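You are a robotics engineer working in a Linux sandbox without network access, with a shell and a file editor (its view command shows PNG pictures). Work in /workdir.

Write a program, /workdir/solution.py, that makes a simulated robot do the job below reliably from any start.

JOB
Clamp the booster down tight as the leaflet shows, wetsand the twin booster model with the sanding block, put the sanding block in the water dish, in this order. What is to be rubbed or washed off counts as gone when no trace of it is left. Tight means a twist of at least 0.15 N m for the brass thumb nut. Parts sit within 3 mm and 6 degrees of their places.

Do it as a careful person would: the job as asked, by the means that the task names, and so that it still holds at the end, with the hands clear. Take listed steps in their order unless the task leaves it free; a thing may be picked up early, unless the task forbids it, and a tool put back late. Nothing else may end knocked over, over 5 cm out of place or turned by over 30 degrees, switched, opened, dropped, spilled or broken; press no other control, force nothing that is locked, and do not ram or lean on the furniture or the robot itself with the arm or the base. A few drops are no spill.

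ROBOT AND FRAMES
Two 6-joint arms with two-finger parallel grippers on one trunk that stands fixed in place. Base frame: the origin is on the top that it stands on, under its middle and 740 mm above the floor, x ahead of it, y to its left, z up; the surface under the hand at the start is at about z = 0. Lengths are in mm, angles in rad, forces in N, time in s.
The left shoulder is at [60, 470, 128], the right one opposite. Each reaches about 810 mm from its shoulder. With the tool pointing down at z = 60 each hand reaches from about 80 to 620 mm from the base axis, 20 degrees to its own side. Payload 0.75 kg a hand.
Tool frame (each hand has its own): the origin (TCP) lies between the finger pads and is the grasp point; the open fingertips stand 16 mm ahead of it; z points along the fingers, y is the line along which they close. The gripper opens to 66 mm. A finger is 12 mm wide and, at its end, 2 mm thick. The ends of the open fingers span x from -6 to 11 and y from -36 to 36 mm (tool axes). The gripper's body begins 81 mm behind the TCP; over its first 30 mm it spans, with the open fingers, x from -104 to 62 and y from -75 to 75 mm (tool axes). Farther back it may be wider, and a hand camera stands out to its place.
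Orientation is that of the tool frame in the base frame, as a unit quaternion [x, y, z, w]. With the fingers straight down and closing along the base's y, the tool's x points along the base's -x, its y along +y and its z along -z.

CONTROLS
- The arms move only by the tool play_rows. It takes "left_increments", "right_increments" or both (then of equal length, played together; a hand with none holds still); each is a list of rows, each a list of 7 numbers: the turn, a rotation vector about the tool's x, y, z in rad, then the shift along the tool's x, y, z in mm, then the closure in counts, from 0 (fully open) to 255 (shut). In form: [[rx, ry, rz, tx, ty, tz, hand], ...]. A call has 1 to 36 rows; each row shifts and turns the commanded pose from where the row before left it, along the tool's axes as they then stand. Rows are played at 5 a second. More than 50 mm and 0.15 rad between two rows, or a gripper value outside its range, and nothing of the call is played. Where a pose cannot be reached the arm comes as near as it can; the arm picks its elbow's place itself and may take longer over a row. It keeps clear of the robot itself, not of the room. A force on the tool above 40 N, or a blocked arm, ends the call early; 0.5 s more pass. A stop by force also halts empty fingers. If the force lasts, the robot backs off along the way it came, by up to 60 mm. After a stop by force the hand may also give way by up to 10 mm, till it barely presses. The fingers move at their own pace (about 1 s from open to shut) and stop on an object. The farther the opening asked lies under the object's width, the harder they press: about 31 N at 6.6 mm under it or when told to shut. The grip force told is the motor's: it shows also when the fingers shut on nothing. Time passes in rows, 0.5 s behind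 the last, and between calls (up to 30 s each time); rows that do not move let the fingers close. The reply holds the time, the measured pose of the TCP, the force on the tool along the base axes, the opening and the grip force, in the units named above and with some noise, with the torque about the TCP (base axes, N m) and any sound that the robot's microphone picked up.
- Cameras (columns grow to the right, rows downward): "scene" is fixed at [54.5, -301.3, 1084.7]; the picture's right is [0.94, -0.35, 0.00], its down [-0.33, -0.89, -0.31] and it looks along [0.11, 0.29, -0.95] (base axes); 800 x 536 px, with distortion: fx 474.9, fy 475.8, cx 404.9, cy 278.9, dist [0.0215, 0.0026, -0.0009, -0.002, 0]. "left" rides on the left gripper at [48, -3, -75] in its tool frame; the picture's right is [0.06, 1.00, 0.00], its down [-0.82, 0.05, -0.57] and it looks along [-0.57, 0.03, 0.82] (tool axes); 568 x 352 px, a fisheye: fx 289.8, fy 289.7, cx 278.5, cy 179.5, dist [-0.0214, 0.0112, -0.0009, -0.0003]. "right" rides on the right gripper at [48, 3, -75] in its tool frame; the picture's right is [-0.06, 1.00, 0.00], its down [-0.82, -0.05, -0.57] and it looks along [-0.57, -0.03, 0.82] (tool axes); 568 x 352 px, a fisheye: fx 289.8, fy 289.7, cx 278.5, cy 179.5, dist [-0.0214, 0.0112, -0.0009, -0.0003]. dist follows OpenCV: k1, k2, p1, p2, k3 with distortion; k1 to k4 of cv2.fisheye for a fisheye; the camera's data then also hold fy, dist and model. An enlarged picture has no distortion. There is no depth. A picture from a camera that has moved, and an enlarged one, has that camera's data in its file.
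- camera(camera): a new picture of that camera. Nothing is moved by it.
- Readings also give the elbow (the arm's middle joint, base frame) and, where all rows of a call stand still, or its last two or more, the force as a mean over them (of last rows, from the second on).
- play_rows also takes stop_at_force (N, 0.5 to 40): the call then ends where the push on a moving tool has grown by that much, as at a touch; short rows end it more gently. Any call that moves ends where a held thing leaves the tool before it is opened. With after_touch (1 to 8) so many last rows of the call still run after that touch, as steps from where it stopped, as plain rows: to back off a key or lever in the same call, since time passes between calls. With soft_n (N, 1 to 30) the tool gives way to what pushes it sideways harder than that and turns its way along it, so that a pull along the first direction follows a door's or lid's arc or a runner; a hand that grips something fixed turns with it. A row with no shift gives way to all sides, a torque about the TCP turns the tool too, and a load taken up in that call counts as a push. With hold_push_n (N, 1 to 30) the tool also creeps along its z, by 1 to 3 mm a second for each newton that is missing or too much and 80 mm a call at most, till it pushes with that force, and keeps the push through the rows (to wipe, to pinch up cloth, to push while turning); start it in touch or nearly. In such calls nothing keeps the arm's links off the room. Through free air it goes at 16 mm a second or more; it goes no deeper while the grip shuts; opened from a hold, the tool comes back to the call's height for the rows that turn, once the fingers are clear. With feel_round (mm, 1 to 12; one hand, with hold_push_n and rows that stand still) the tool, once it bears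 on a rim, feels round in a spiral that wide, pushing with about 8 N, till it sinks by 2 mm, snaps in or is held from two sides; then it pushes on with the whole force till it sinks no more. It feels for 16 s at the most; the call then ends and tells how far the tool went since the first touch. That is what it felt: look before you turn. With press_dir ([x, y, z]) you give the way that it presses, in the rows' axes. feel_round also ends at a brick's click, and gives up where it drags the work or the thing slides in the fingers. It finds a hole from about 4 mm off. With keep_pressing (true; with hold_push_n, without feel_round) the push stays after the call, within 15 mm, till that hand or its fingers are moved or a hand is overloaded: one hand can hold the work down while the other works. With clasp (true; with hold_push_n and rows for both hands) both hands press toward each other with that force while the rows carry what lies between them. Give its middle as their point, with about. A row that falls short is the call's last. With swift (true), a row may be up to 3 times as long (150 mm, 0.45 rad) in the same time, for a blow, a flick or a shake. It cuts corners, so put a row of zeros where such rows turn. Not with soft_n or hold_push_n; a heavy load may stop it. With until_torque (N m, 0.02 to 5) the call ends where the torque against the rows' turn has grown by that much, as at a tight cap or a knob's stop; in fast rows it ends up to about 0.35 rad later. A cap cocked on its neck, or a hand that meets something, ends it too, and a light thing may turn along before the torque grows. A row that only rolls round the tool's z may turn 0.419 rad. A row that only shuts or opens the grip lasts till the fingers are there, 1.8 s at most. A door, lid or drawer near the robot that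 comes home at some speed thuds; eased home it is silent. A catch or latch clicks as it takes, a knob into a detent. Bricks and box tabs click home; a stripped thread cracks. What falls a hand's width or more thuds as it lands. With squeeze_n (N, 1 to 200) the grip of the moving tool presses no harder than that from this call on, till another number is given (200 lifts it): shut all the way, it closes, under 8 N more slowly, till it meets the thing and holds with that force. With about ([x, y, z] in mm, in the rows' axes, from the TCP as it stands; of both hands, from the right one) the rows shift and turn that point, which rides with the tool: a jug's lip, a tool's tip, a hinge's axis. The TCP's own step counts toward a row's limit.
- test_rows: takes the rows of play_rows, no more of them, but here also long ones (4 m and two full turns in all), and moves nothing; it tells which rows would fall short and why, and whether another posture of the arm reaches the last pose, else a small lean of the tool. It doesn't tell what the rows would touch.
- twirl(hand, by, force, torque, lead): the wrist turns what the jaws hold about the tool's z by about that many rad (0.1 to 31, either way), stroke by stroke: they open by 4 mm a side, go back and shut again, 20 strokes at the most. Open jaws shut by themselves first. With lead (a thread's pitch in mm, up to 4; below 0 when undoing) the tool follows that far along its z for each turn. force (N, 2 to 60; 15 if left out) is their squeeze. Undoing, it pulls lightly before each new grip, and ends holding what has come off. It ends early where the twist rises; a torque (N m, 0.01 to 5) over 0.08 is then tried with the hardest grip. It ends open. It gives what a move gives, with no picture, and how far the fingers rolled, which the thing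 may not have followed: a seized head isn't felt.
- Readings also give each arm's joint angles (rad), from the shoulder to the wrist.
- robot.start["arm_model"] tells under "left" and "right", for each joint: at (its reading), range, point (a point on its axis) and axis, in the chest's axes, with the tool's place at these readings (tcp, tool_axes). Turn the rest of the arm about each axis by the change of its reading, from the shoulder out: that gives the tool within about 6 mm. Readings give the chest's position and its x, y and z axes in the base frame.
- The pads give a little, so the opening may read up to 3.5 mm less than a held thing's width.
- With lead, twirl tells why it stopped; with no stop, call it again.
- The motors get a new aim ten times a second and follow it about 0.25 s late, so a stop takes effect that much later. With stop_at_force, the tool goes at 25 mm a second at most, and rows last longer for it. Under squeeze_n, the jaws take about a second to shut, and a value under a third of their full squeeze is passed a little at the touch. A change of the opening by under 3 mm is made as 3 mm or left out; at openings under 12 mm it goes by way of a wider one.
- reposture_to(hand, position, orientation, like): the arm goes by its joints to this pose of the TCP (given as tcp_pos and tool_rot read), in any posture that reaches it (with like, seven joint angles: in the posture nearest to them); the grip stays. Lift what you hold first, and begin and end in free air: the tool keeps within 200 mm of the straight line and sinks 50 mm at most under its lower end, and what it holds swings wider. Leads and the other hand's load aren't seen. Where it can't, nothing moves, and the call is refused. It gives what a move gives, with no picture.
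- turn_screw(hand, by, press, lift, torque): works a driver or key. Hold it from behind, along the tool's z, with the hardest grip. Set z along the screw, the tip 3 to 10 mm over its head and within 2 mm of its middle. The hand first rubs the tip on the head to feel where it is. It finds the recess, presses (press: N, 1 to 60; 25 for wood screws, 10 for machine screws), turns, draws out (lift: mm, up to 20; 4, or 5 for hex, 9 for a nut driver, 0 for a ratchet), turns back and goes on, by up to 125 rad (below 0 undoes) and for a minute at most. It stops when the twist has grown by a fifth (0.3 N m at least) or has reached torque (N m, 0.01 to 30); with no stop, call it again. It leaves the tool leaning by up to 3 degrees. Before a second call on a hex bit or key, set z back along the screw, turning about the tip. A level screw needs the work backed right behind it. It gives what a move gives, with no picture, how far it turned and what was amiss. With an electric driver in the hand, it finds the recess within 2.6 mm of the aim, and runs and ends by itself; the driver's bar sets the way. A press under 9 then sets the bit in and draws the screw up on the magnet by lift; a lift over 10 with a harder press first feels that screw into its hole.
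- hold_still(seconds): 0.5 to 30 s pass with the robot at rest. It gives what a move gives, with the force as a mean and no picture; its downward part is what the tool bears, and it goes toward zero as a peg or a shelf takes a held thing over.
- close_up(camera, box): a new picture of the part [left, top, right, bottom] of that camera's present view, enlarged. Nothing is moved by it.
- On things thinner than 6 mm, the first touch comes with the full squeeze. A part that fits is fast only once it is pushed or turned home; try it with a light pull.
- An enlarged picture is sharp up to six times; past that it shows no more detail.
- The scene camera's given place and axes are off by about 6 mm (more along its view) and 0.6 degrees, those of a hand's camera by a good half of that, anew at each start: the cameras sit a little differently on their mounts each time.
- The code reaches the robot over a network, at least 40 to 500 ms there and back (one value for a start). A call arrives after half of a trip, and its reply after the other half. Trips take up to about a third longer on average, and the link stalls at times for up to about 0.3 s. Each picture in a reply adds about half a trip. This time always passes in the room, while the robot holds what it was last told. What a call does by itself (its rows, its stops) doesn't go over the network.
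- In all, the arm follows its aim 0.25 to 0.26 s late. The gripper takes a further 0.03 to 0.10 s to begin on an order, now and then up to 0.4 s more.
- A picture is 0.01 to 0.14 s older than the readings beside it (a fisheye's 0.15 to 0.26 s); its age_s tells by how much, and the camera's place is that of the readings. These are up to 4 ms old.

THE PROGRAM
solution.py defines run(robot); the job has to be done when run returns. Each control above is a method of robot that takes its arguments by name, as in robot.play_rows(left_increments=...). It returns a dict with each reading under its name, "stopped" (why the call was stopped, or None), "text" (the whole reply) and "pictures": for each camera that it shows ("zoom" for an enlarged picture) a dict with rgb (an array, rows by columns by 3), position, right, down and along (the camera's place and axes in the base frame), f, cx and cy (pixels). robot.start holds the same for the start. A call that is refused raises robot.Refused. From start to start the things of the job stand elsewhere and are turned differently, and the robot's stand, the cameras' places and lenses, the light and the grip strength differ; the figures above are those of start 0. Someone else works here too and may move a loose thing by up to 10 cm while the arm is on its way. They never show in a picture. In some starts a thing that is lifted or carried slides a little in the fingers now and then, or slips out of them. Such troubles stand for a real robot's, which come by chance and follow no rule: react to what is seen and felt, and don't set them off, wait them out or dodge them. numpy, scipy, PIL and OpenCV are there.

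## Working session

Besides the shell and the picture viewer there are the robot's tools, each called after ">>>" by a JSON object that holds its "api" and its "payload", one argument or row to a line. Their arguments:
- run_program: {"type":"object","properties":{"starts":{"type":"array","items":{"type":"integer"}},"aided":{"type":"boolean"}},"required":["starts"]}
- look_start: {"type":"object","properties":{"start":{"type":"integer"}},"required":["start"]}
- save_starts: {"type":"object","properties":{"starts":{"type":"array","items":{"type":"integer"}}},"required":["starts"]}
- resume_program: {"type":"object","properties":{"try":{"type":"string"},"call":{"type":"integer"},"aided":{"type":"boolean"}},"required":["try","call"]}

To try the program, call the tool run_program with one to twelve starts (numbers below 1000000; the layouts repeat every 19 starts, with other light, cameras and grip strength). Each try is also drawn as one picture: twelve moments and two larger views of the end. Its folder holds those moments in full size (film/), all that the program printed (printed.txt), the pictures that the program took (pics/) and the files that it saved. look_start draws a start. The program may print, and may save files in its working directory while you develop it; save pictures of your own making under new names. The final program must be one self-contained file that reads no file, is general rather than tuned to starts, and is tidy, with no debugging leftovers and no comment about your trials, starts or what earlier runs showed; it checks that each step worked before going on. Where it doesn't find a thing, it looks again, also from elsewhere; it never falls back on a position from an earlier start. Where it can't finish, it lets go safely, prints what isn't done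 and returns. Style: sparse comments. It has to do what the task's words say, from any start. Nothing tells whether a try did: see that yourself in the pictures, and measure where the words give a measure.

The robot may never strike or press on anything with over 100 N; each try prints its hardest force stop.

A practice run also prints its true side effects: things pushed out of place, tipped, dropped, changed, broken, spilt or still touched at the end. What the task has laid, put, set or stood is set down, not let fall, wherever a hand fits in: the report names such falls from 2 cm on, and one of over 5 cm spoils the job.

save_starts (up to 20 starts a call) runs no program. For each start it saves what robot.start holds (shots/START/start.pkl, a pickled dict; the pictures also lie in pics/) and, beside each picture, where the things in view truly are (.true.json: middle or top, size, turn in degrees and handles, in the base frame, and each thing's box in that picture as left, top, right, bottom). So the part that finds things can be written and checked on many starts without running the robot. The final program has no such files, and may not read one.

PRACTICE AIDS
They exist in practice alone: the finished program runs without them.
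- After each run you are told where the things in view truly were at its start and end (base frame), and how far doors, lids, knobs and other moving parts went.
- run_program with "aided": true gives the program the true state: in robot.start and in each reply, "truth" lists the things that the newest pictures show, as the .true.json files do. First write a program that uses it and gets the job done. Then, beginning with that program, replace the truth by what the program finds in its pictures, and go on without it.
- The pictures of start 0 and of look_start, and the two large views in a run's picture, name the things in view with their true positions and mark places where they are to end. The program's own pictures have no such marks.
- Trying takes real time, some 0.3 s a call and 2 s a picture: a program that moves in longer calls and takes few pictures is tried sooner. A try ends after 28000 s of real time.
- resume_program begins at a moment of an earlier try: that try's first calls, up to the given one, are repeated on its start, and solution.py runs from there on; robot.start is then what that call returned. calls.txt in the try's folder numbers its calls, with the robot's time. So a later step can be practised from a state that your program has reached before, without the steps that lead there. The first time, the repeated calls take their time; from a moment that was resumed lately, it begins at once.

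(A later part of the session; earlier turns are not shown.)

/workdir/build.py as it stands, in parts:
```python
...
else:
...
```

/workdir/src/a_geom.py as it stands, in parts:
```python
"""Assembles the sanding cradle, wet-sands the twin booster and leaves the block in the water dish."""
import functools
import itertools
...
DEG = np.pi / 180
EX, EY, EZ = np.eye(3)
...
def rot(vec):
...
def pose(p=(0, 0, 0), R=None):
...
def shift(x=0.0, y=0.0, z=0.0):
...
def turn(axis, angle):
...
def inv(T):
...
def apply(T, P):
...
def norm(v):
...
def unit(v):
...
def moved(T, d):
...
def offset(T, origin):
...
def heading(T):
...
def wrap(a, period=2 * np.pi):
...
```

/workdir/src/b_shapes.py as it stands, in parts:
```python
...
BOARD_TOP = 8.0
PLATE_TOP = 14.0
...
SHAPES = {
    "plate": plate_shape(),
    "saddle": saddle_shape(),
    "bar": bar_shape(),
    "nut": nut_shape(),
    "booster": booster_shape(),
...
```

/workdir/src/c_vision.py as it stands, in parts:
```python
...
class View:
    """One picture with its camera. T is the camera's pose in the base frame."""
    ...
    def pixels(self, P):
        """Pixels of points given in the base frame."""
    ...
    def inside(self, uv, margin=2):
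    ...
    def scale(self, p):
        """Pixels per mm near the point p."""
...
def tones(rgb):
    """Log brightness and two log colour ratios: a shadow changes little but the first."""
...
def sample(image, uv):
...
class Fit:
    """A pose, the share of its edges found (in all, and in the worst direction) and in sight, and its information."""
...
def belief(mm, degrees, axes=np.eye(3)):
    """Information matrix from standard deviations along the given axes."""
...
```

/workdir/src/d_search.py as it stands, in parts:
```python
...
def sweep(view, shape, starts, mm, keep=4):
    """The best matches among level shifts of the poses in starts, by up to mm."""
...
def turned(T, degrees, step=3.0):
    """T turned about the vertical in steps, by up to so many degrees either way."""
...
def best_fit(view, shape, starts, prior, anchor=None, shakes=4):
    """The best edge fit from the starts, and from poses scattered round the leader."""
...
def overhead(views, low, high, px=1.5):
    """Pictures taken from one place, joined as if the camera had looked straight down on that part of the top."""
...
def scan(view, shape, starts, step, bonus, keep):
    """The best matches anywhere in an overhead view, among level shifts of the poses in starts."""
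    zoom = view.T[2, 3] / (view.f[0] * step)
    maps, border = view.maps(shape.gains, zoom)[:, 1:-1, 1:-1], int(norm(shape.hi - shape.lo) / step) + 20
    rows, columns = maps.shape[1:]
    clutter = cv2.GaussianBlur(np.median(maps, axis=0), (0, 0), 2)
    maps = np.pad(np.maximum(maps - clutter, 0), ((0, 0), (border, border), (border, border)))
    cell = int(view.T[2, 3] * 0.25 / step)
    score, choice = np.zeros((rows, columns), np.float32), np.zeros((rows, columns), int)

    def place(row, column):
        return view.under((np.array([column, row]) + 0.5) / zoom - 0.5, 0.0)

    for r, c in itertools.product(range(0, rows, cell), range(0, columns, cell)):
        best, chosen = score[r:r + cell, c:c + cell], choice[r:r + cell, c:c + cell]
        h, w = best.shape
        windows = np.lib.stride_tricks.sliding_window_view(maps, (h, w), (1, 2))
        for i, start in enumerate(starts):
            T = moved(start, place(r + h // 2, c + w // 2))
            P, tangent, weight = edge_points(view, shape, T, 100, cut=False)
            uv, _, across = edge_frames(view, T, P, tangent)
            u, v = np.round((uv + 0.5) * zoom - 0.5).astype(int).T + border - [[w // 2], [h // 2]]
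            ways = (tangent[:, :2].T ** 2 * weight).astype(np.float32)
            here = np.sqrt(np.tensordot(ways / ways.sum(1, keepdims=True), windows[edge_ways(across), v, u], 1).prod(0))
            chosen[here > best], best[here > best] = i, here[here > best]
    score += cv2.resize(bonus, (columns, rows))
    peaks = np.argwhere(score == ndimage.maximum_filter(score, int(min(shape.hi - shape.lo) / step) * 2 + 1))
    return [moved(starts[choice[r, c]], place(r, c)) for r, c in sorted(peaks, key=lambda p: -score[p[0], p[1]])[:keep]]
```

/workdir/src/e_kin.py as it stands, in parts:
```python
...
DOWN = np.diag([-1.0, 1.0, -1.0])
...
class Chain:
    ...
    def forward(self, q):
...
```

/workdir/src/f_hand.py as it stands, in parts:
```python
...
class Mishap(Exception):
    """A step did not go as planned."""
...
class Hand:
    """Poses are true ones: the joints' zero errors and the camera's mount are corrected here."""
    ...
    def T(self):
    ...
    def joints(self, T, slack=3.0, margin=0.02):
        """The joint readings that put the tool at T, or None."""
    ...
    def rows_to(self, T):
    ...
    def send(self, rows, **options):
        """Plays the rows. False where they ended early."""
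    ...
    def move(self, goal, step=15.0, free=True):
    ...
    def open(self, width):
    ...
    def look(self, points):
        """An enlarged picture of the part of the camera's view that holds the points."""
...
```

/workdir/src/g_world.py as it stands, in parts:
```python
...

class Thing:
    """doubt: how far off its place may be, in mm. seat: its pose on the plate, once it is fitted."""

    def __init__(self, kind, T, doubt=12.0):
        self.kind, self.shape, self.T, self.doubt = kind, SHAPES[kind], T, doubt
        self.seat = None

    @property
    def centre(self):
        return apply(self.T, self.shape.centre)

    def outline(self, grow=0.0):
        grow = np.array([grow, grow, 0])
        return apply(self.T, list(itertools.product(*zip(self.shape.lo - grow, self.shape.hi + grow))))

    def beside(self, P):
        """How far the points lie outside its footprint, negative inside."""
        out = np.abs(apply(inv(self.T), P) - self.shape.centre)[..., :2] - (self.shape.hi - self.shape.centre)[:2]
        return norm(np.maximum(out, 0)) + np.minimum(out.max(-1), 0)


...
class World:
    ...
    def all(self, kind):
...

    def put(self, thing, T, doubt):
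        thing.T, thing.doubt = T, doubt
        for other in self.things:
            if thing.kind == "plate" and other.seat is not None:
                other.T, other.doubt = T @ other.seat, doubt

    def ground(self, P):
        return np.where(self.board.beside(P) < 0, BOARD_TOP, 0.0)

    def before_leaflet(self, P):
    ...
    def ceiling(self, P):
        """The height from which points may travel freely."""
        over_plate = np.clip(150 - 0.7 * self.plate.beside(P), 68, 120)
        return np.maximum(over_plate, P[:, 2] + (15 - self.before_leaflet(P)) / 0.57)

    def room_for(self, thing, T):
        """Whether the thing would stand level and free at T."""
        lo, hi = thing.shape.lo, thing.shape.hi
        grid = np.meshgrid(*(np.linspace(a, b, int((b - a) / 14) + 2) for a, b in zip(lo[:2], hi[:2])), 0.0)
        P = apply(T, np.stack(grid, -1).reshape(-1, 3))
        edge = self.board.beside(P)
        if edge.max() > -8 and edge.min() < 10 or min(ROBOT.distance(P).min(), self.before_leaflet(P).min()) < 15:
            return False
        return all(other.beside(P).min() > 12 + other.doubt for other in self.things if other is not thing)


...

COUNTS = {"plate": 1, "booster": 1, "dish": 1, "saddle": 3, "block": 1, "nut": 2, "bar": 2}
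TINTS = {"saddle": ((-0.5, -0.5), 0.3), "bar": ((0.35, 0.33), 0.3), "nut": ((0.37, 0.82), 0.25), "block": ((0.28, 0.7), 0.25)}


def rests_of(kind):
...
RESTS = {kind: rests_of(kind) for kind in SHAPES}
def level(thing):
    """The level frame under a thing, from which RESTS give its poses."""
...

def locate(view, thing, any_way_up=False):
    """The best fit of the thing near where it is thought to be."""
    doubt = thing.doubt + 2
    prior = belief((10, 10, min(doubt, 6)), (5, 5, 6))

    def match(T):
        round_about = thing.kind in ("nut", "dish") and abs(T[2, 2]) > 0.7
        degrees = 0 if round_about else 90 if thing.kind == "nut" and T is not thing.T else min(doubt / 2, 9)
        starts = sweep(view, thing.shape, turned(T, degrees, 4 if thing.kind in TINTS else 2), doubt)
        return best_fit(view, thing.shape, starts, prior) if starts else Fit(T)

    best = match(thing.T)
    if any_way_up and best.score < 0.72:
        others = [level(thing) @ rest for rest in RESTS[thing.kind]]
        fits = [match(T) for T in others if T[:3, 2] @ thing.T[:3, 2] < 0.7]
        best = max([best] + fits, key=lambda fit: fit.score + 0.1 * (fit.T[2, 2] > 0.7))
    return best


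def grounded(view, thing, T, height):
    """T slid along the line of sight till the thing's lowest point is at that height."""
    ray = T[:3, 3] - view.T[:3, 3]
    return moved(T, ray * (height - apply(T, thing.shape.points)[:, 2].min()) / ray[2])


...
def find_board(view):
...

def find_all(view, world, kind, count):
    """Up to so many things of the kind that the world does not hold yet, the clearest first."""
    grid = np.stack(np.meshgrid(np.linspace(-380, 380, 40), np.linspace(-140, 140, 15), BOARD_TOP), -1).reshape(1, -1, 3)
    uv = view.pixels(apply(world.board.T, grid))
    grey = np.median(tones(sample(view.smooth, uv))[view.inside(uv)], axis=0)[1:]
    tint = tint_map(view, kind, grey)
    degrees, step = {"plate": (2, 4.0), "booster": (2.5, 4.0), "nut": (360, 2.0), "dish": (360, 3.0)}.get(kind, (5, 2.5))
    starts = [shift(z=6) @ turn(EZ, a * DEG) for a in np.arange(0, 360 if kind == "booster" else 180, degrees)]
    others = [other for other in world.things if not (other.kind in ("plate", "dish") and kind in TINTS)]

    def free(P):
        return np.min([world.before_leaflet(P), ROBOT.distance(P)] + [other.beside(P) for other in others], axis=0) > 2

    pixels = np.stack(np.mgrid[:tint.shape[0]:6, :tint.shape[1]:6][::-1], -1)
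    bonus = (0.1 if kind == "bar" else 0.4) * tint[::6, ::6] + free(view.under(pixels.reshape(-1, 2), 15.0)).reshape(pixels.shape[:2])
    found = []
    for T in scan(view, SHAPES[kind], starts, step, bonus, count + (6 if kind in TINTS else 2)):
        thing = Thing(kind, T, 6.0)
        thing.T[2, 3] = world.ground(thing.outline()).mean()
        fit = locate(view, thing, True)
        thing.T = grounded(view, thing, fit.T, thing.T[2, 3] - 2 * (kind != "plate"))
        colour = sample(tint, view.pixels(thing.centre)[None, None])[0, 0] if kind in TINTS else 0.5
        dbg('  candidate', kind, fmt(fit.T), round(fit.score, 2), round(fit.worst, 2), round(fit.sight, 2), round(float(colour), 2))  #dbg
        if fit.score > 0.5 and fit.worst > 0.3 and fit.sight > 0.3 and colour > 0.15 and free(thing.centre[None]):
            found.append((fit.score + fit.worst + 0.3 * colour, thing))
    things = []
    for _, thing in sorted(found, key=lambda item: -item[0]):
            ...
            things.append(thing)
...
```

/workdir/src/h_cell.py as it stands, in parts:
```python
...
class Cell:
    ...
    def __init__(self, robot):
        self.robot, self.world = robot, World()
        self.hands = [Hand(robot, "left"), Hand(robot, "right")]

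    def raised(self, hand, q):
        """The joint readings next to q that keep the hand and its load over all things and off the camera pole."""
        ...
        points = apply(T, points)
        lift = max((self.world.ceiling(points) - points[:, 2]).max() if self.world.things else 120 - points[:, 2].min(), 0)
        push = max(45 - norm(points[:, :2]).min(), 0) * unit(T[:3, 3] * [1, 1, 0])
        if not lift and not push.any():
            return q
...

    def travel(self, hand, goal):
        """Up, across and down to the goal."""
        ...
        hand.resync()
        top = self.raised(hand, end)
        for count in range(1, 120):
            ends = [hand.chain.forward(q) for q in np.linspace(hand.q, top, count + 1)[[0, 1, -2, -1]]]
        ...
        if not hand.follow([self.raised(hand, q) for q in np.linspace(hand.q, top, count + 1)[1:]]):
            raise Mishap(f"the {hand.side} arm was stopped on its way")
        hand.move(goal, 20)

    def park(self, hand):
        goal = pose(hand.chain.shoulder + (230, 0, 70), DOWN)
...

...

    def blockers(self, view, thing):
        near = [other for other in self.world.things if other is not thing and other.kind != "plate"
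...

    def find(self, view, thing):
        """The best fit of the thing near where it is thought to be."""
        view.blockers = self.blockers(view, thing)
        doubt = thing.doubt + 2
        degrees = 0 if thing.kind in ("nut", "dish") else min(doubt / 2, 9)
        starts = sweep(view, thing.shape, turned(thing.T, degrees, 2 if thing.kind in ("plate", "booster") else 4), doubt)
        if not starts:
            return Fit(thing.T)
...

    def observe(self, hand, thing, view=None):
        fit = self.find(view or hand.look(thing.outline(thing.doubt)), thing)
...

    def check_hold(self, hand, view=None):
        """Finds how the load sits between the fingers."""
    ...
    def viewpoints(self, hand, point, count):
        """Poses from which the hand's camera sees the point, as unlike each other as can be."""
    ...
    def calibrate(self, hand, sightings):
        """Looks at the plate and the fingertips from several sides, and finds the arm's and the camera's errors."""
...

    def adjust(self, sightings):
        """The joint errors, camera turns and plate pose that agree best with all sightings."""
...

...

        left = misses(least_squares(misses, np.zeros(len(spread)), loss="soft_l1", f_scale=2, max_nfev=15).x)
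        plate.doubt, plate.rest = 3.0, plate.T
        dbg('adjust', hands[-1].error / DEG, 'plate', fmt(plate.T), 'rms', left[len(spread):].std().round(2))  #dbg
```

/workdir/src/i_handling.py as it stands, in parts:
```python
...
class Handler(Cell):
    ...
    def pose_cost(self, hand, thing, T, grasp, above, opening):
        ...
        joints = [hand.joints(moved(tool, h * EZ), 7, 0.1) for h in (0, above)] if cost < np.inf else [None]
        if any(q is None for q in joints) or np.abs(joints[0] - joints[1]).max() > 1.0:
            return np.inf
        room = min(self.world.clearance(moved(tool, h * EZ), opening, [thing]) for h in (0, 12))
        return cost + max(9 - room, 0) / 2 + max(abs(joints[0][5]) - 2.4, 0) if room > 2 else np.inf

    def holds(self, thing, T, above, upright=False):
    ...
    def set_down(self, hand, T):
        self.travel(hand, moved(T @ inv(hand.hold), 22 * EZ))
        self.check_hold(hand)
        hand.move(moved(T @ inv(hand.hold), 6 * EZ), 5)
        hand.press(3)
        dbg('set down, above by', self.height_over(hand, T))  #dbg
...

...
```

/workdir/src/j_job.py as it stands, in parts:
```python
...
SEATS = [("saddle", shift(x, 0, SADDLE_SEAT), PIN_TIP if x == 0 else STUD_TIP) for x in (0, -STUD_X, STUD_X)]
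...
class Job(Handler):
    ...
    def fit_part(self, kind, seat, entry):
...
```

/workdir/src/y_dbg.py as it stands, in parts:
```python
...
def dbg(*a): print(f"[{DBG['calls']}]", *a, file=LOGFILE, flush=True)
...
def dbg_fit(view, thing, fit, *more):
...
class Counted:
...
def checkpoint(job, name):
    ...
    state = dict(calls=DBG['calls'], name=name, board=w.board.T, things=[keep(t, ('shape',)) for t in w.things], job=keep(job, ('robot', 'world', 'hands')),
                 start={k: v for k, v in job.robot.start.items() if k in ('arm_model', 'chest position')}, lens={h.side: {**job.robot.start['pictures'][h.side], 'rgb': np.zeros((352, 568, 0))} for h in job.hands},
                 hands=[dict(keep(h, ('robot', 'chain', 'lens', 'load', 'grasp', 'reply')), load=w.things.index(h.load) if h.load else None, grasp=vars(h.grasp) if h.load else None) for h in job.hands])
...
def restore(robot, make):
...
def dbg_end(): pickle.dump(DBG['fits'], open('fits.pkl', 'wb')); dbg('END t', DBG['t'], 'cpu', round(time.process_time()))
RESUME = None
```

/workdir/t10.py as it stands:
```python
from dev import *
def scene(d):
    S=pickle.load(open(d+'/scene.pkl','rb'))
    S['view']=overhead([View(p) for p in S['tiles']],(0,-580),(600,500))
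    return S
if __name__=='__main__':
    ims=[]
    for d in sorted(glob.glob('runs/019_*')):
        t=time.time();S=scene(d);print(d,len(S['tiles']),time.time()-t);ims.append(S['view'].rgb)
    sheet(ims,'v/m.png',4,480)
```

View /workdir/v/m.png

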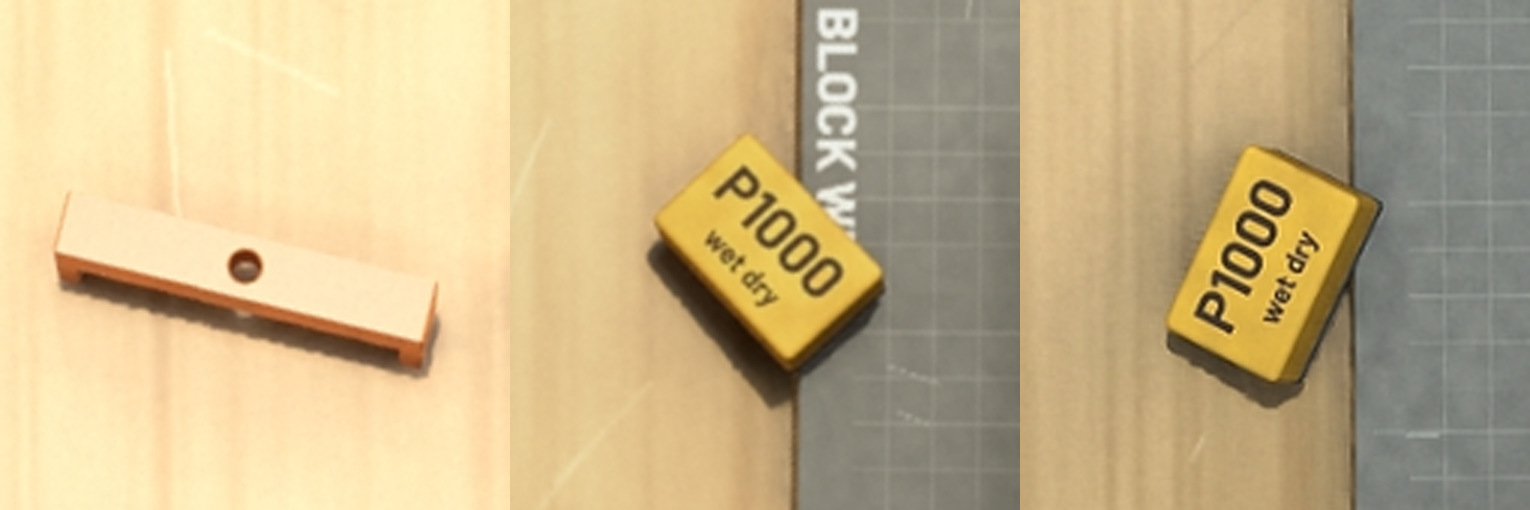

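```bash
cd /workdir && python - <<'E'
p='/workdir/src/g_world.py';s=open(p).read()
old=s[s.index("def locate("):s.index("def grounded(")]
new='''def leanings(thing, board):
    """Poses of a thing that lies across the board's edge."""
    edge = board.beside(thing.outline())
    if edge.min() > 8 or edge.max() < -8 or thing.kind == "plate":
        return []
    out = unit(np.array([board.beside(thing.centre + e) - board.beside(thing.centre - e) for e in np.eye(3)]))
    flat = min((level(thing) @ rest for rest in RESTS[thing.kind]), key=lambda T: norm(T[:3, 2] - thing.T[:3, 2]))
    return [pose(thing.centre, rot(np.cross(EZ, out) * a * DEG) @ flat[:3, :3]) @ pose(-thing.shape.centre) for a in (9, 20)]


def locate(view, thing, board=None):
    """The best fit of the thing near where it is thought to be. Given the board, also in other ways of lying."""
    doubt = thing.doubt + 2
    prior = belief((10, 10, min(doubt, 6)), (5, 5, 6))

    def match(T):
        round_about = thing.kind in ("nut", "dish") and abs(T[2, 2]) > 0.7
        degrees = 0 if round_about else 90 if thing.kind == "nut" and T is not thing.T else min(doubt / 2, 9)
        starts = sweep(view, thing.shape, turned(T, degrees, 4 if thing.kind in TINTS else 2), doubt)
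        return best_fit(view, thing.shape, starts, prior) if starts else Fit(T)

    best = match(thing.T)
    if board and best.score < 0.78:
        others = [level(thing) @ rest for rest in RESTS[thing.kind]]
        fits = [match(T) for T in others if T[:3, 2] @ thing.T[:3, 2] < 0.7] + [match(T) for T in leanings(thing, board)]
        best = max([best] + fits, key=lambda fit: fit.score + 0.1 * (fit.T[2, 2] > 0.7) + 0.02 * (fit is best))
    return best


'''
s=s.replace(old,new)
s=s.replace("locate(view, thing, True)","locate(view, thing, world.board)")
s=s.replace('"bar": ((0.35, 0.33), 0.3)','"bar": ((0.35, 0.33), 0.33)')
s=s.replace("colour = sample(tint, view.pixels(thing.centre)[None, None])[0, 0] if kind in TINTS else 0.5","colour = sample(tint, view.pixels(np.vstack([thing.centre, thing.outline(-4)]))[None]).mean() if kind in TINTS else 0.5")
open(p,'w').write(s)
E
cat > t13.py <<'E'
from t10 import *
S=scene('runs/019_start24');v=S['view'];w=World();w.board=find_board(v)
find_all(v,w,'bar',2)
E
python t13.py
```

```text
[0]   candidate bar [195.9  49.3  -0.3] ypr[48.5 -9.5  0.7] 0.71 0.69 0.62 0.21
[0]   candidate bar [221.8 157.2   0.4] ypr[87.6 -3.5 -1.4] 0.61 0.58 0.75 0.18
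[0]   candidate bar [194.4 283.4  -2.8] ypr[-179.8    7.3   -3.8] 0.44 0.42 0.67 0.54
[0]   candidate bar [194.6 187.4  -0.8] ypr[179.1   8.2   2. ] 0.43 0.41 0.67 0.34
[0]   candidate bar [196.2 102.9  -1.8] ypr[-179.9   11.3   -1.8] 0.5 0.37 0.67 0.33
[0]   candidate bar [171.2 242.9  -5.6] ypr[98.1 -1.2 -6.4] 0.76 0.65 0.76 0.65
[0]   candidate bar [434.1 452.    2.7] ypr[ 89.8 -24.9  -0.7] 0.66 0.23 0.67 0.42
[0]   candidate bar [266.7 247.8   1.5] ypr[52.1 -1.2  0.2] 0.56 0.42 0.76 0.13
```

```bash
cd /workdir && cat > t13.py <<'E'
from t10 import *
import dev
src=open('src/d_search.py').read()
S={d:scene('runs/019_start'+d) for d in ('21','24','27','32')};P={'21':(76,234),'24':(67,238),'27':(91,268),'32':(155,262)}
for cell,step,cl in ((.25,2.5,1),(.25,1.7,1),(.15,2.5,1),(.15,1.7,1),(.15,1.7,0),(.15,1.3,1)):
    g=dict(scan.__globals__);exec(src.replace('* 0.25 / step',f'* {cell} / step').replace('maps - clutter',f'maps - {cl}*clutter').replace('return [moved(starts[choice[r, c]], place(r, c))','return [(score[r,c],moved(starts[choice[r, c]], place(r, c)))'),g)
    out=[];t=time.time()
    for d,s in S.items():
        v=s['view'];b=np.ones((100,100),np.float32);b[:,78:]=0
        R=g['scan'](v,SHAPES['bar'],[shift(z=4)@turn(EZ,a*DEG) for a in range(0,180,4)],step,b,30)
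        out.append([(i,round(float(x)-1,2)) for i,(x,T) in enumerate(R) if norm(T[:2,3]-P[d])<10][:1]+[round(float(R[7][0])-1,2)])
    print(cell,step,cl,out,round((time.time()-t)/4,1))
E
python t13.py
```

```text
0.25 2.5 1 [[(4, 0.5), 0.43], [0.43], [(1, 0.62), 0.45], [(4, 0.56), 0.42]] 0.4
0.25 1.7 1 [[(3, 0.6), 0.4], [(8, 0.39), 0.41], [(1, 0.69), 0.45], [(4, 0.57), 0.42]] 0.6
0.15 2.5 1 [[(3, 0.53), 0.4], [(20, 0.37), 0.44], [(1, 0.6), 0.46], [(4, 0.53), 0.42]] 0.6
0.15 1.7 1 [[(2, 0.61), 0.41], [(6, 0.46), 0.43], [(2, 0.64), 0.45], [(4, 0.57), 0.41]] 1.2
0.15 1.7 0 [[(3, 0.71), 0.47], [(4, 0.63), 0.54], [(3, 0.74), 0.53], [(4, 0.73), 0.5]] 1.1
0.15 1.3 1 [[(3, 0.63), 0.39], [(6, 0.48), 0.46], [(2, 0.68), 0.42], [(3, 0.58), 0.4]] 1.6
```

```bash
cd /workdir && python - <<'E'
p='/workdir/src/d_search.py';s=open(p).read()
s=s.replace('''    clutter = cv2.GaussianBlur(np.median(maps, axis=0), (0, 0), 2)
    maps = np.pad(np.maximum(maps - clutter, 0), ((0, 0), (border, border), (border, border)))
''','''    maps = np.pad(maps, ((0, 0), (border, border), (border, border)))
''').replace("cell = int(view.T[2, 3] * 0.25 / step)","cell = int(view.T[2, 3] * (0.1 + 0.03 * step) / step)")
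open(p,'w').write(s)
p='/workdir/src/g_world.py';s=open(p).read()
s=s.replace(".get(kind, (5, 2.5))",".get(kind, (4, 1.7))").replace("count + (6 if kind in TINTS else 2))","count + (4 if kind in TINTS else 2))")
open(p,'w').write(s)
E
python t12.py 'runs/019_*' 2>&1 | cut -c1-170 | grep -E "BAD|bar|block|dish"
```

```text
   dish OK  [3] [] 0.70/0.68 0.15/0.05 0.12/0.04 0.9
   block OK  [2] [] 0.79/0.79 0.40/0.31 0.38/0.37 2.8
   bar OK  [2, 3] [-0.0] 0.87/0.86 0.80/0.72 0.58/0.29 0.53/0.17 4.9
   dish OK  [4] [] 0.60/0.57 0.22/0.14 0.21/0.11 0.3
   block OK  [4] [] 0.81/0.81 0.55/0.30 0.31/0.23 2.7
   bar OK  [4, 4] [] 0.89/0.75 0.88/0.74 0.53/0.21 0.37/0.14 2.9
   dish OK  [4] [] 0.76/0.73 0.29/0.14 0.24/0.16 0.8
   block OK  [4] [] 0.78/0.73 0.39/0.22 0.27/0.25 2.8
   bar OK  [6, 6] [] 0.77/0.62 0.69/0.56 0.48/0.33 0.47/0.05 3.6
   dish OK  [3] [] 0.77/0.73 0.30/0.14 0.26/0.08 0.3
   block OK  [3] [] 0.88/0.86 0.69/0.68 0.35/0.24 1.9
   bar OK  [8, 4] [] 0.87/0.80 0.71/0.68 0.60/0.55 0.49/0.42 3.5
   dish OK  [1] [] 0.76/0.74 0.22/0.15 0.22/0.12 0.2
   block OK  [1] [] 0.79/0.76 0.36/0.23 0.27/0.21 1.9
   bar OK  [1, 3] [] 0.89/0.79 0.75/0.72 0.49/0.10 0.40/0.12 3.8
   dish OK  [1] [0.8] 0.75/0.72 0.16/0.13 0.16/0.07 0.8
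   block OK  [2] [] 0.83/0.81 0.51/0.20 0.37/0.22 2.9
   bar OK  [4, 3] [] 0.86/0.80 0.65/0.64 0.57/0.38 0.51/0.49 4.2
   dish OK  [1] [] 0.77/0.72 0.29/0.15 0.21/0.07 0.7
   block OK  [1] [] 0.90/0.88 0.42/0.25 0.24/0.17 1.8
   bar OK  [3, 3] [] 0.85/0.76 0.80/0.78 0.65/0.62 0.61/0.25 3.6
   dish OK  [0] [] 0.76/0.74 0.26/0.05 0.19/0.13 0.7
   block OK  [0] [] 0.82/0.81 0.67/0.65 0.39/0.21 2.3
   bar OK  [3, 2] [] 0.79/0.66 0.70/0.69 0.57/0.46 0.53/0.38 3.2
```

```bash
cd /workdir && python - <<'E'
p='/workdir/src/g_world.py';s=open(p).read()
s=s.replace('''    return [pose(thing.centre, rot(np.cross(EZ, out) * a * DEG) @ flat[:3, :3]) @ pose(-thing.shape.centre) for a in (9, 20)]
''','''    most = min(np.arctan(2 * BOARD_TOP / np.ptp(thing.outline() @ out)), 22 * DEG)
    return [pose(thing.centre, rot(np.cross(EZ, out) * most * k) @ flat[:3, :3]) @ pose(-thing.shape.centre) for k in (0.55, 1)]
''')
s=s.replace('''        return np.where(self.board.beside(P) < 0, BOARD_TOP, 0.0)
''','''        height = np.where(self.board.beside(P) < 0, BOARD_TOP, 0.0)
        for plate in self.all("plate"):
            height = np.where(plate.beside(P) < 0, BOARD_TOP + PLATE_TOP, height)
        return height
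''')
s=s.replace('''        over_plate = np.clip(150 - 0.7 * self.plate.beside(P), 68, 120)
''','''        if not self.complete:
            return np.full(len(P), 125.0)
        over_plate = np.clip(150 - 0.7 * self.plate.beside(P), 68, 120)
''')
s=s.replace('''    def put(self''','''    @property
    def complete(self):
        return len(self.things) == sum(COUNTS.values())

    def put(self''')
s=s.replace('''COUNTS = {"plate": 1, "booster": 1, "dish": 1, "saddle": 3, "block": 1, "nut": 2, "bar": 2}
''','').replace('''class Thing:''','''COUNTS = {"plate": 1, "booster": 1, "dish": 1, "saddle": 3, "block": 1, "nut": 2, "bar": 2}


class Thing:''')
s=s.replace('''    grey = np.median(tones(sample(view.smooth, uv))[view.inside(uv)], axis=0)[1:]
''','''    grey = np.median(np.vstack([tones(sample(view.smooth, uv))[view.inside(uv)], np.zeros(3)]), axis=0)[1:]
''')
s=s.replace("        thing.T = grounded(view, thing, fit.T, thing.T[2, 3] - 2 * (kind != \"plate\"))\n","        thing.T, thing.doubt = grounded(view, thing, fit.T, max(world.ground(thing.outline(-3)).mean() - 1, 0)), 12.0\n")
s=s.replace("edge.max() > -8 and edge.min() < 10 or","edge.max() > -8 and edge.min() < 12 or")
open(p,'w').write(s)

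p='/workdir/src/h_cell.py';s=open(p).read()
s=s.replace("        lift = max((self.world.ceiling(points) - points[:, 2]).max() if self.world.things else 120 - points[:, 2].min(), 0)","        lift = max((self.world.ceiling(points) - points[:, 2]).max(), 0)")
s=s.replace('''Hand(robot, "right")]
''','''Hand(robot, "right")]
        self.scene_shift = np.zeros(3)
''')
old=s[s.index("    def park("):s.index("    def blockers(")]
new='''    def park(self, hand, swing=0.0):
        """Folds the arm in, pointing ahead or swung inward by so many degrees."""
        R = rot(-hand.sign * swing * DEG * EZ)
        goal = pose(hand.chain.shoulder + R @ (220, 0, 70), R @ DOWN)
        if norm(offset(goal, hand.T)[:3]) > 30:
            self.travel(hand, goal)

    def use(self, hand):
        """Gets the other hand out of this one's way."""
        for other in self.hands:
            if other is not hand and other.T[0, 3] > -50:
                self.park(other, 135)
        return hand

    def scene(self):
        """The whole top from above, joined from enlarged parts of the scene camera's view."""
        whole = View(self.robot.start["pictures"]["scene"])
        grid = np.stack(np.meshgrid(np.arange(20, 561, 20), np.arange(-540, 461, 20), 10.0), -1).reshape(-1, 3)
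        uv = whole.pixels(grid)
        uv, tile = uv[whole.inside(uv)], whole.size * whole.scale(grid.mean(0)) / 1.7
        corner = (uv.min(0) + uv.max(0) - np.ceil(np.ptp(uv, axis=0) / tile) * tile) / 2
        views = []
        for cell in np.unique((uv - corner) // tile, axis=0):
            box = np.clip([corner + cell * tile - 4, corner + (cell + 1) * tile + 4], 0, whole.size)
            views.append(View(self.robot.close_up(camera="scene", box=box.astype(int).ravel().tolist())["pictures"]["zoom"]))
            views[-1].T = moved(views[-1].T, self.scene_shift)
        return overhead(views, (0, -590), (600, 510))

    def overviews(self):
        """The scene camera's view, then the hands' views of one patch after another."""
        for swing in (135, 0):
            for hand in self.hands:
                self.park(hand, swing)
            yield self.scene()
        if self.world.board:
            for y, x in itertools.product((350, 120, -120, -380), (150, 380)):
                hand, point = self.use(self.hands[y < 0]), np.array([x, y, 0.0])
                self.travel(hand, self.viewpoints(hand, point, 1)[0])
                view = hand.look(point + list(itertools.product((-190, 190), (-190, 190), (0,))))
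                yield overhead([view], point - 200, point + 200)

    def survey(self):
        """Finds all loose things anew."""
        world = self.world
        known = world.all("plate")
        for number, view in enumerate(self.overviews()):
            if number == 0:
                world.things = [thing for thing in world.things if thing.seat is not None]
                if known:
                    self.find_plate_again(view, known[0])
            world.board = world.board or find_board(view)
            for kind, count in COUNTS.items():
                if world.board and len(world.all(kind)) < count:
                    world.things += find_all(view, world, kind, count - len(world.all(kind)))
            dbg('survey', number, [(t.kind, t.centre.round().tolist(), round(float(t.T[2, 2]), 2)) for t in world.things])  #dbg
            if world.complete:
                return
        raise Mishap("not all things are found")

    def find_plate_again(self, view, plate):
        """Keeps the plate's exact pose unless it has been moved."""
        seated, self.world.things = self.world.things, []
        view.blockers = [(thing.shape, thing.T, 1.0) for thing in seated]
        fit, view.blockers = locate(view, plate), []
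        if fit.score < 0.5:
            fit = next((Fit(thing.T) for thing in find_all(view, self.world, "plate", 1, 0.3)), Fit(plate.T))
        self.world.things = [plate] + seated
        T = grounded(view, plate, fit.T, BOARD_TOP)
        change = wrap(heading(T) - heading(plate.T), np.pi)
        if norm((T - plate.T)[:2, 3]) > 5 or abs(change) > 2 * DEG:
            plate.rest = pose((*T[:2, 3], BOARD_TOP), rot(EZ * (heading(plate.T) + change)))
            self.world.put(plate, plate.rest, 9.0)

'''
s=s.replace(old,new)
old=s[s.index("    def find(self"):s.index("    def observe(")]
new='''    def find(self, view, thing):
        view.blockers = self.blockers(view, thing)
        fit = locate(view, thing, self.world.board if thing.seat is None and thing.kind != "plate" else None)
        dbg_fit(view, thing, fit)  #dbg
        return fit

'''
s=s.replace(old,new)
s=s.replace("        plate.doubt, plate.rest = 3.0, plate.T\n","        plate.doubt = 3.0\n")
s=s.replace('''    def adjust(self''','''    def get_bearings(self):
        """Calibrates both arms on the plate, and by that the scene camera."""
        world, sightings = self.world, []
        seen, world.plate.rest = world.plate.centre, None
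        for hand in self.hands[::-1]:
            self.calibrate(self.use(hand), sightings)
        world.plate.rest, change = world.plate.T, (world.plate.centre - seen) * [1, 1, 0]
        self.scene_shift = self.scene_shift + change
        for thing in world.things + [world.board]:
            if thing is not world.plate:
                thing.T = moved(thing.T, change)

    def adjust(self''')
open(p,'w').write(s)
p='/workdir/src/g_world.py';s=open(p).read()
s=s.replace("def find_all(view, world, kind, count):","def find_all(view, world, kind, count, least=0.5):").replace("fit.score > 0.5 and fit.worst > 0.3","fit.score > least and fit.worst > 0.6 * least")
s=s.replace('''    prior = belief((10, 10, min(doubt, 6)), (5, 5, 6))
''','''    prior = belief((10, 10, min(doubt, 6)), (5, 5, 6)) if thing.rest is None else belief((10, 10, 1.5), (0.25, 0.25, 6))
''').replace("best_fit(view, thing.shape, starts, prior) if","best_fit(view, thing.shape, starts, prior, thing.rest) if")
s=s.replace("        self.seat = None\n","        self.seat, self.rest = None, None\n").replace('''seat: its pose on the plate, once it is fitted."""''','''seat: its pose on the plate, once fitted. rest: a measured pose."""''')
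open(p,'w').write(s)

p='/workdir/src/i_handling.py';s=open(p).read()
s+='''
    def put_aside(self, hand):
        """Sets the load down at the nearest free place."""
        thing = hand.load
        thing.T = hand.T @ hand.hold
        rest = min(RESTS[thing.kind], key=lambda T: norm((level(thing) @ T)[:3, 2] - thing.T[:3, 2]))
        spots = [pose((x, y, 0), rot(EZ * a * DEG) @ level(thing)[:3, :3]) @ rest
                 for x, y, a in itertools.product(range(110, 480, 25), range(-400, 401, 25), (0, 45, -45, 90, -90))]
        for T in sorted(spots, key=lambda T: norm(offset(T, thing.T) * [1, 1, 0, 0, 0, 40])):
            T = moved(T, self.world.ground(T[:3, 3]) * EZ)
            if self.world.room_for(thing, T) and self.pose_cost(hand, thing, T, hand.grasp, 25, hand.grasp.opening + 6) < np.inf:
                return self.set_down(hand, T)
        raise Mishap(f"there is no place to put the {thing.kind} down")

    def free_hands(self):
        """Gets both hands empty and up into free air."""
        for hand in self.hands:
            hand.send(hand.rows_to(hand.aim))
            if hand.load and hand.gap < hand.grasp.width - 9:
                hand.load = None
            if not hand.load and hand.closure == 255:
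                hand.open(hand.gap + 12)
            hand.move(hand.chain.forward(self.raised(hand, hand.q) + hand.error), 8, free=False)
        for hand in self.hands:
            if hand.load:
                self.put_aside(hand)
'''
s=s.replace('''        self.travel(hand, moved(T @ inv(hand.hold), 22 * EZ))
        self.check_hold(hand)
''','''        self.travel(hand, moved(T @ inv(hand.hold), 22 * EZ))
        with contextlib.suppress(Mishap):
            self.check_hold(hand)
''')
open(p,'w').write(s)
p='/workdir/src/a_geom.py';s=open(p).read();s=s.replace("import functools","import contextlib\nimport functools");open(p,'w').write(s)

p='/workdir/src/y_dbg.py';s=open(p).read()
s=s.replace("lens={h.side: {**job.robot.start['pictures'][h.side], 'rgb': np.zeros((352, 568, 0))} for h in job.hands}","lens={k: {**p, 'rgb': np.zeros((*p['rgb'].shape[:2], 0))} for k, p in job.robot.start['pictures'].items()}")
open(p,'w').write(s)
E
cat >> src/j_job.py <<'E'

    def attempt(self, name, step, tries=4):
        for number in range(tries):
            try:
                if number:
                    self.free_hands()
                    self.survey()
                step()
                return True
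            except (Mishap, self.robot.Refused) as trouble:
                print(f"{name}: {trouble}")
                dbg('MISHAP', name, trouble)  #dbg
        return False
E
cat > exp.py <<'E'
def run(robot):
    robot=Counted(robot)
    try:
        if RESUME: c=restore(robot,Job)
        else:
            c=Job(robot);c.survey();c.get_bearings()
            c.n=0;checkpoint(c,'cal')
        while c.n<6:
            if not c.attempt('seat',lambda:c.fit_part(*SEATS[c.n]),3): return
            c.n+=1;checkpoint(c,f'seat{c.n}')
    finally: dbg_end()
E
python build.py exp.py
```

```text
1518 lines
```

>>> {"api": "run_program", "payload": {
  "starts": [1],
  "aided": true
}}

```text
start 1: the program ran to its end; ended at 184 s after 99 calls; force stops 0; side effects: none; picture: runs/020_start1/film.png
truly, at the start (base frame, mm): cradle plate middle [275.0, -152.0, 51.0], turned 1.0 degrees; twin booster model middle [425.0, 200.0, 24.0], turned -90.0 degrees; blue saddle middle [242.0, 98.0, 19.0], turned -47.0 degrees; blue saddle middle [265.0, 174.0, 19.0], turned -89.0 degrees; blue saddle middle [272.0, 239.0, 19.0], turned -153.0 degrees; orange clamp bar middle [155.0, 215.0, 11.0], turned -32.0 degrees; orange clamp bar middle [243.0, 351.0, 15.0], turned 36.0 degrees; brass thumb nut middle [487.0, 4.0, 16.0], turned -114.0 degrees; brass thumb nut middle [425.0, -386.0, 16.0], turned -151.0 degrees; sanding block middle [120.0, -261.0, 12.0], turned 139.0 degrees; wet dish top [260.0, -376.0, 13.0], turned -22.0 degrees; sanding board middle [360.0, -50.0, 4.0], turned -90.0 degrees; water dish middle [260.0, -376.0, 24.0], turned -22.0 degrees; cradle leaflet middle [635.0, -50.0, 133.0], turned -90.0 degrees
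truly, at the end (base frame, mm): cradle plate middle [275.0, -152.0, 51.0], turned 1.0 degrees; twin booster model middle [425.0, 200.0, 24.0], turned -90.0 degrees; blue saddle middle [242.0, 98.0, 19.0], turned -47.0 degrees; blue saddle middle [265.0, 174.0, 19.0], turned -89.0 degrees; blue saddle middle [272.0, 239.0, 19.0], turned -153.0 degrees; orange clamp bar middle [155.0, 215.0, 11.0], turned -32.0 degrees; orange clamp bar middle [243.0, 351.0, 15.0], turned 36.0 degrees; brass thumb nut middle [487.0, 4.0, 16.0], turned -114.0 degrees; brass thumb nut middle [425.0, -386.0, 16.0], turned -151.0 degrees; sanding block middle [120.0, -261.0, 12.0], turned 139.0 degrees; wet dish top [260.0, -376.0, 13.0], turned -22.0 degrees
seat: the left arm was stopped on its way
seat: the right arm was stopped on its way
seat: the right arm was stopped on its way
```

```bash
cd /workdir && grep -v candidate runs/020*/log.txt | cut -c1-330 | grep -v "fit plate"| tail -22; sed -n '88,99p' runs/020*/calls.txt | cut -c1-150
```

```text
[32] adjust [ 0.  -0.2 -0.1  2.4  0.3 -3.1] plate [ 269.6 -147.2    7.5] ypr[ 1.5 -0.5  0.2] rms 1.11
[36] adjust [ 0.  -0.2 -0.1  2.3  0.1 -3. ] plate [ 270.6 -146.9    7.4] ypr[ 1.4 -0.7  0.3] rms 1.08
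[36] tips [[4.3, -2.2, -3.2], [4.2, -2.2, -3.2], [4.2, -2.2, -3.2], [4.2, -2.2, -3.2], [4.2, -2.2, -3.1]]
[43] adjust [-0.6 -0.1 -0.1  2.3  0.2 -2.9] plate [ 274.1 -149.4    7.1] ypr[ 0.8 -0.6  0.2] rms 0.99
[47] adjust [-0.7 -0.1 -0.1  2.3  0.2 -3. ] plate [ 274.4 -150.1    7.2] ypr[ 0.8 -0.6  0.2] rms 0.97
[51] adjust [-0.7 -0.1 -0.1  2.2  0.3 -3. ] plate [ 274.6 -150.4    7.1] ypr[ 0.8 -0.6  0.1] rms 0.95
[55] adjust [-0.9 -0.1 -0.1  2.1  0.3 -3. ] plate [ 276.2 -151.8    7. ] ypr[ 0.6 -0.7 -0. ] rms 0.98
[59] adjust [-1.  -0.  -0.2  2.   0.4 -3. ] plate [ 276.8 -152.8    7. ] ypr[ 0.5 -0.7 -0.1] rms 0.96
[59] tips [[1.3, 0.2, -2.8], [1.2, 0.3, -2.6], [1.3, 0.3, -2.7], [1.3, 0.3, -2.7], [1.3, 0.3, -2.6]]
[59] CHECKPOINT cal t 110.1 cpu 25
[59] direct saddle right 10 5.143610171919
[61] l {} at [ 27.7   6.  185.8] lag [ 121.7 -312.3  -20.5] f [-0.4, -9.4, 1.7] gap 66.0 left hand out of reach, approached as far as the arm can: row 6 (row 6: the arm would meet the robot's body; short by 14.0 mm and 0.017 rad)
[61] MISHAP seat the left arm was stopped on its way
[77] survey 0 [('plate', [276.0, -153.0, 51.0], 1.0), ('booster', [428.0, 202.0, 25.0], 1.0), ('dish', [260.0, -380.0, 26.0], 1.0), ('saddle', [244.0, 99.0, 19.0], 1.0), ('saddle', [274.0, 241.0, 20.0], 1.0), ('saddle', [267.0, 176.0, 18.0], 1.0), ('block', [119.0, -261.0, 12.0], 1.0), ('nut', [491.0, 5.0, 15.0], 0.99), ('nut', 
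[77] direct saddle right 10 5.147888750902101
[80] r {} at [-78.2 -92.2 197.1] lag [-312.5 -193.6  110.9] f [1.7, -6.3, -1.4] gap 29.9 right hand out of reach, approached as far as the arm can: row 13 (row 13: the arm would meet the robot's body; short by 13.0 mm and 0.035 rad)
[80] MISHAP seat the right arm was stopped on its way
[96] survey 0 [('plate', [276.0, -153.0, 51.0], 1.0), ('booster', [428.0, 202.0, 25.0], 1.0), ('dish', [260.0, -380.0, 27.0], 1.0), ('saddle', [244.0, 99.0, 19.0], 1.0), ('saddle', [274.0, 241.0, 20.0], 1.0), ('saddle', [267.0, 177.0, 18.0], 0.99), ('block', [119.0, -261.0, 12.0], 1.0), ('nut', [491.0, 5.0, 15.0], 0.99), ('nut',
[96] direct saddle right 10 5.143124593245998
[99] r {} at [-79.6 -91.6 201.1] lag [-314.9 -192.8  116. ] f [1.7, -6.0, -1.2] gap 29.9 right hand out of reach, approached as far as the arm can: row 13 (row 13: the arm would meet the robot's body; short by 10.0 mm and 0.017 rad)
[99] MISHAP seat the right arm was stopped on its way
[99] END t 183.5 cpu 64
88 160.2 s play_rows
89 160.2 s close_up
90 160.3 s close_up
91 160.4 s close_up
92 160.5 s close_up
93 160.6 s close_up
94 160.7 s close_up
95 160.8 s close_up
96 160.8 s close_up
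97 179.3 s play_rows
98 180.3 s play_rows
99 183.5 s play_rows
```

```bash
cd /workdir && python - <<'E'
p='/workdir/src/h_cell.py';s=open(p).read()
s=s.replace('''        push = max(45 - norm(points[:, :2]).min(), 0) * unit(T[:3, 3] * [1, 1, 0])
''','''        pushes = np.arange(0, 150, 5)[:, None] * unit(T[:3, 3] * [1, 1, 0])
        push = next((push for push in pushes if norm((points + push)[:, :2]).min() > 45), pushes[-1])
''')
s=s.replace('''        top = self.raised(hand, end)
        for count''','''        if max(abs(hand.q[0]), abs(end[0])) > 110 * DEG:
            self.swing(hand, hand.joints(self.folded(hand, 65)))
        self.swing(hand, self.raised(hand, end))
        hand.move(goal, 20)

    def swing(self, hand, top):
        for count''')
s=s.replace('''            raise Mishap(f"the {hand.side} arm was stopped on its way")
        hand.move(goal, 20)
''','''            raise Mishap(f"the {hand.side} arm was stopped on its way")
''')
old=s[s.index("    def park("):s.index("    def scene(")]
new='''    def folded(self, hand, degrees):
        """The arm folded in, and swung inward by so many degrees."""
        R = rot(-hand.sign * degrees * DEG * EZ)
        return pose(hand.chain.shoulder + R @ (220, 0, 70), R @ DOWN)

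    def park(self, hand, degrees):
        if norm(offset(self.folded(hand, degrees), hand.T)[:3]) > 30:
            self.travel(hand, self.folded(hand, degrees))

    def use(self, hand):
        """Gets the other hand out of this one's way."""
        for other in self.hands:
            if other is not hand and other.T[0, 3] > -50:
                self.park(other, 0)
        return hand

'''
s=s.replace(old,new).replace("for swing in (135, 0):","for degrees in (135, 0):").replace("self.park(hand, swing)","self.park(hand, degrees)")
open(p,'w').write(s)
p='/workdir/src/i_handling.py';s=open(p).read()
s=s.replace('''        if any(q is None for q in joints) or np.abs(joints[0] - joints[1]).max() > 1.0:
            return np.inf
''','''        if any(q is None for q in joints) or np.abs(joints[0] - joints[1]).max() > 1.0:
            return np.inf
        if norm(np.linspace(hand.chain.shoulder, apply(tool, hand.chain.wrist), 30)[:, :2]).min() < 75:
            return np.inf
''')
open(p,'w').write(s)
E
python build.py exp.py runs/020_start1/ck_59.pkl
```

```text
1527 lines
```

>>> {"api": "resume_program", "payload": {
  "try": "020_start1",
  "call": 59,
  "aided": true
}}

```text
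start 1: the program ran to its end; ended at 753 s after 378 calls; force stops 0; side effects: booster is still touched; picture: runs/021_start1/film.png
truly, at the start (base frame, mm): cradle plate middle [275.0, -152.0, 51.0], turned 1.0 degrees; twin booster model middle [425.0, 200.0, 24.0], turned -90.0 degrees; blue saddle middle [242.0, 98.0, 19.0], turned -47.0 degrees; blue saddle middle [265.0, 174.0, 19.0], turned -89.0 degrees; blue saddle middle [272.0, 239.0, 19.0], turned -153.0 degrees; orange clamp bar middle [155.0, 215.0, 11.0], turned -32.0 degrees; orange clamp bar middle [243.0, 351.0, 15.0], turned 36.0 degrees; brass thumb nut middle [487.0, 4.0, 16.0], turned -114.0 degrees; brass thumb nut middle [425.0, -386.0, 16.0], turned -151.0 degrees; sanding block middle [120.0, -261.0, 12.0], turned 139.0 degrees; wet dish top [260.0, -376.0, 13.0], turned -22.0 degrees; sanding board middle [360.0, -50.0, 4.0], turned -90.0 degrees; water dish middle [260.0, -376.0, 24.0], turned -22.0 degrees; cradle leaflet middle [635.0, -50.0, 133.0], turned -90.0 degrees
truly, at the end (base frame, mm): cradle plate middle [274.0, -154.0, 51.0], turned 1.0 degrees; twin booster model middle [271.0, -156.0, 128.0], turned 2.0 degrees; blue saddle middle [274.0, -155.0, 33.0], turned -179.0 degrees; blue saddle middle [180.0, -155.0, 32.0], turned -178.0 degrees; blue saddle middle [368.0, -152.0, 34.0], turned -180.0 degrees; orange clamp bar middle [155.0, 215.0, 11.0], turned -32.0 degrees; orange clamp bar middle [243.0, 351.0, 15.0], turned 36.0 degrees; brass thumb nut middle [487.0, 4.0, 16.0], turned -114.0 degrees; brass thumb nut middle [425.0, -386.0, 16.0], turned -151.0 degrees; sanding block middle [120.0, -261.0, 12.0], turned 139.0 degrees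; wet dish top [260.0, -376.0, 13.0], turned -22.0 degrees; sanding board middle [360.0, -50.0, 4.0], turned -90.0 degrees; water dish middle [260.0, -376.0, 24.0], turned -22.0 degrees; cradle leaflet middle [635.0, -50.0, 133.0], turned -90.0 degrees
seat: the saddle is not where it was seen
seat: the plate is not where it was seen
seat: the plate is not where it was seen
seat: the plate is not where it was seen
```

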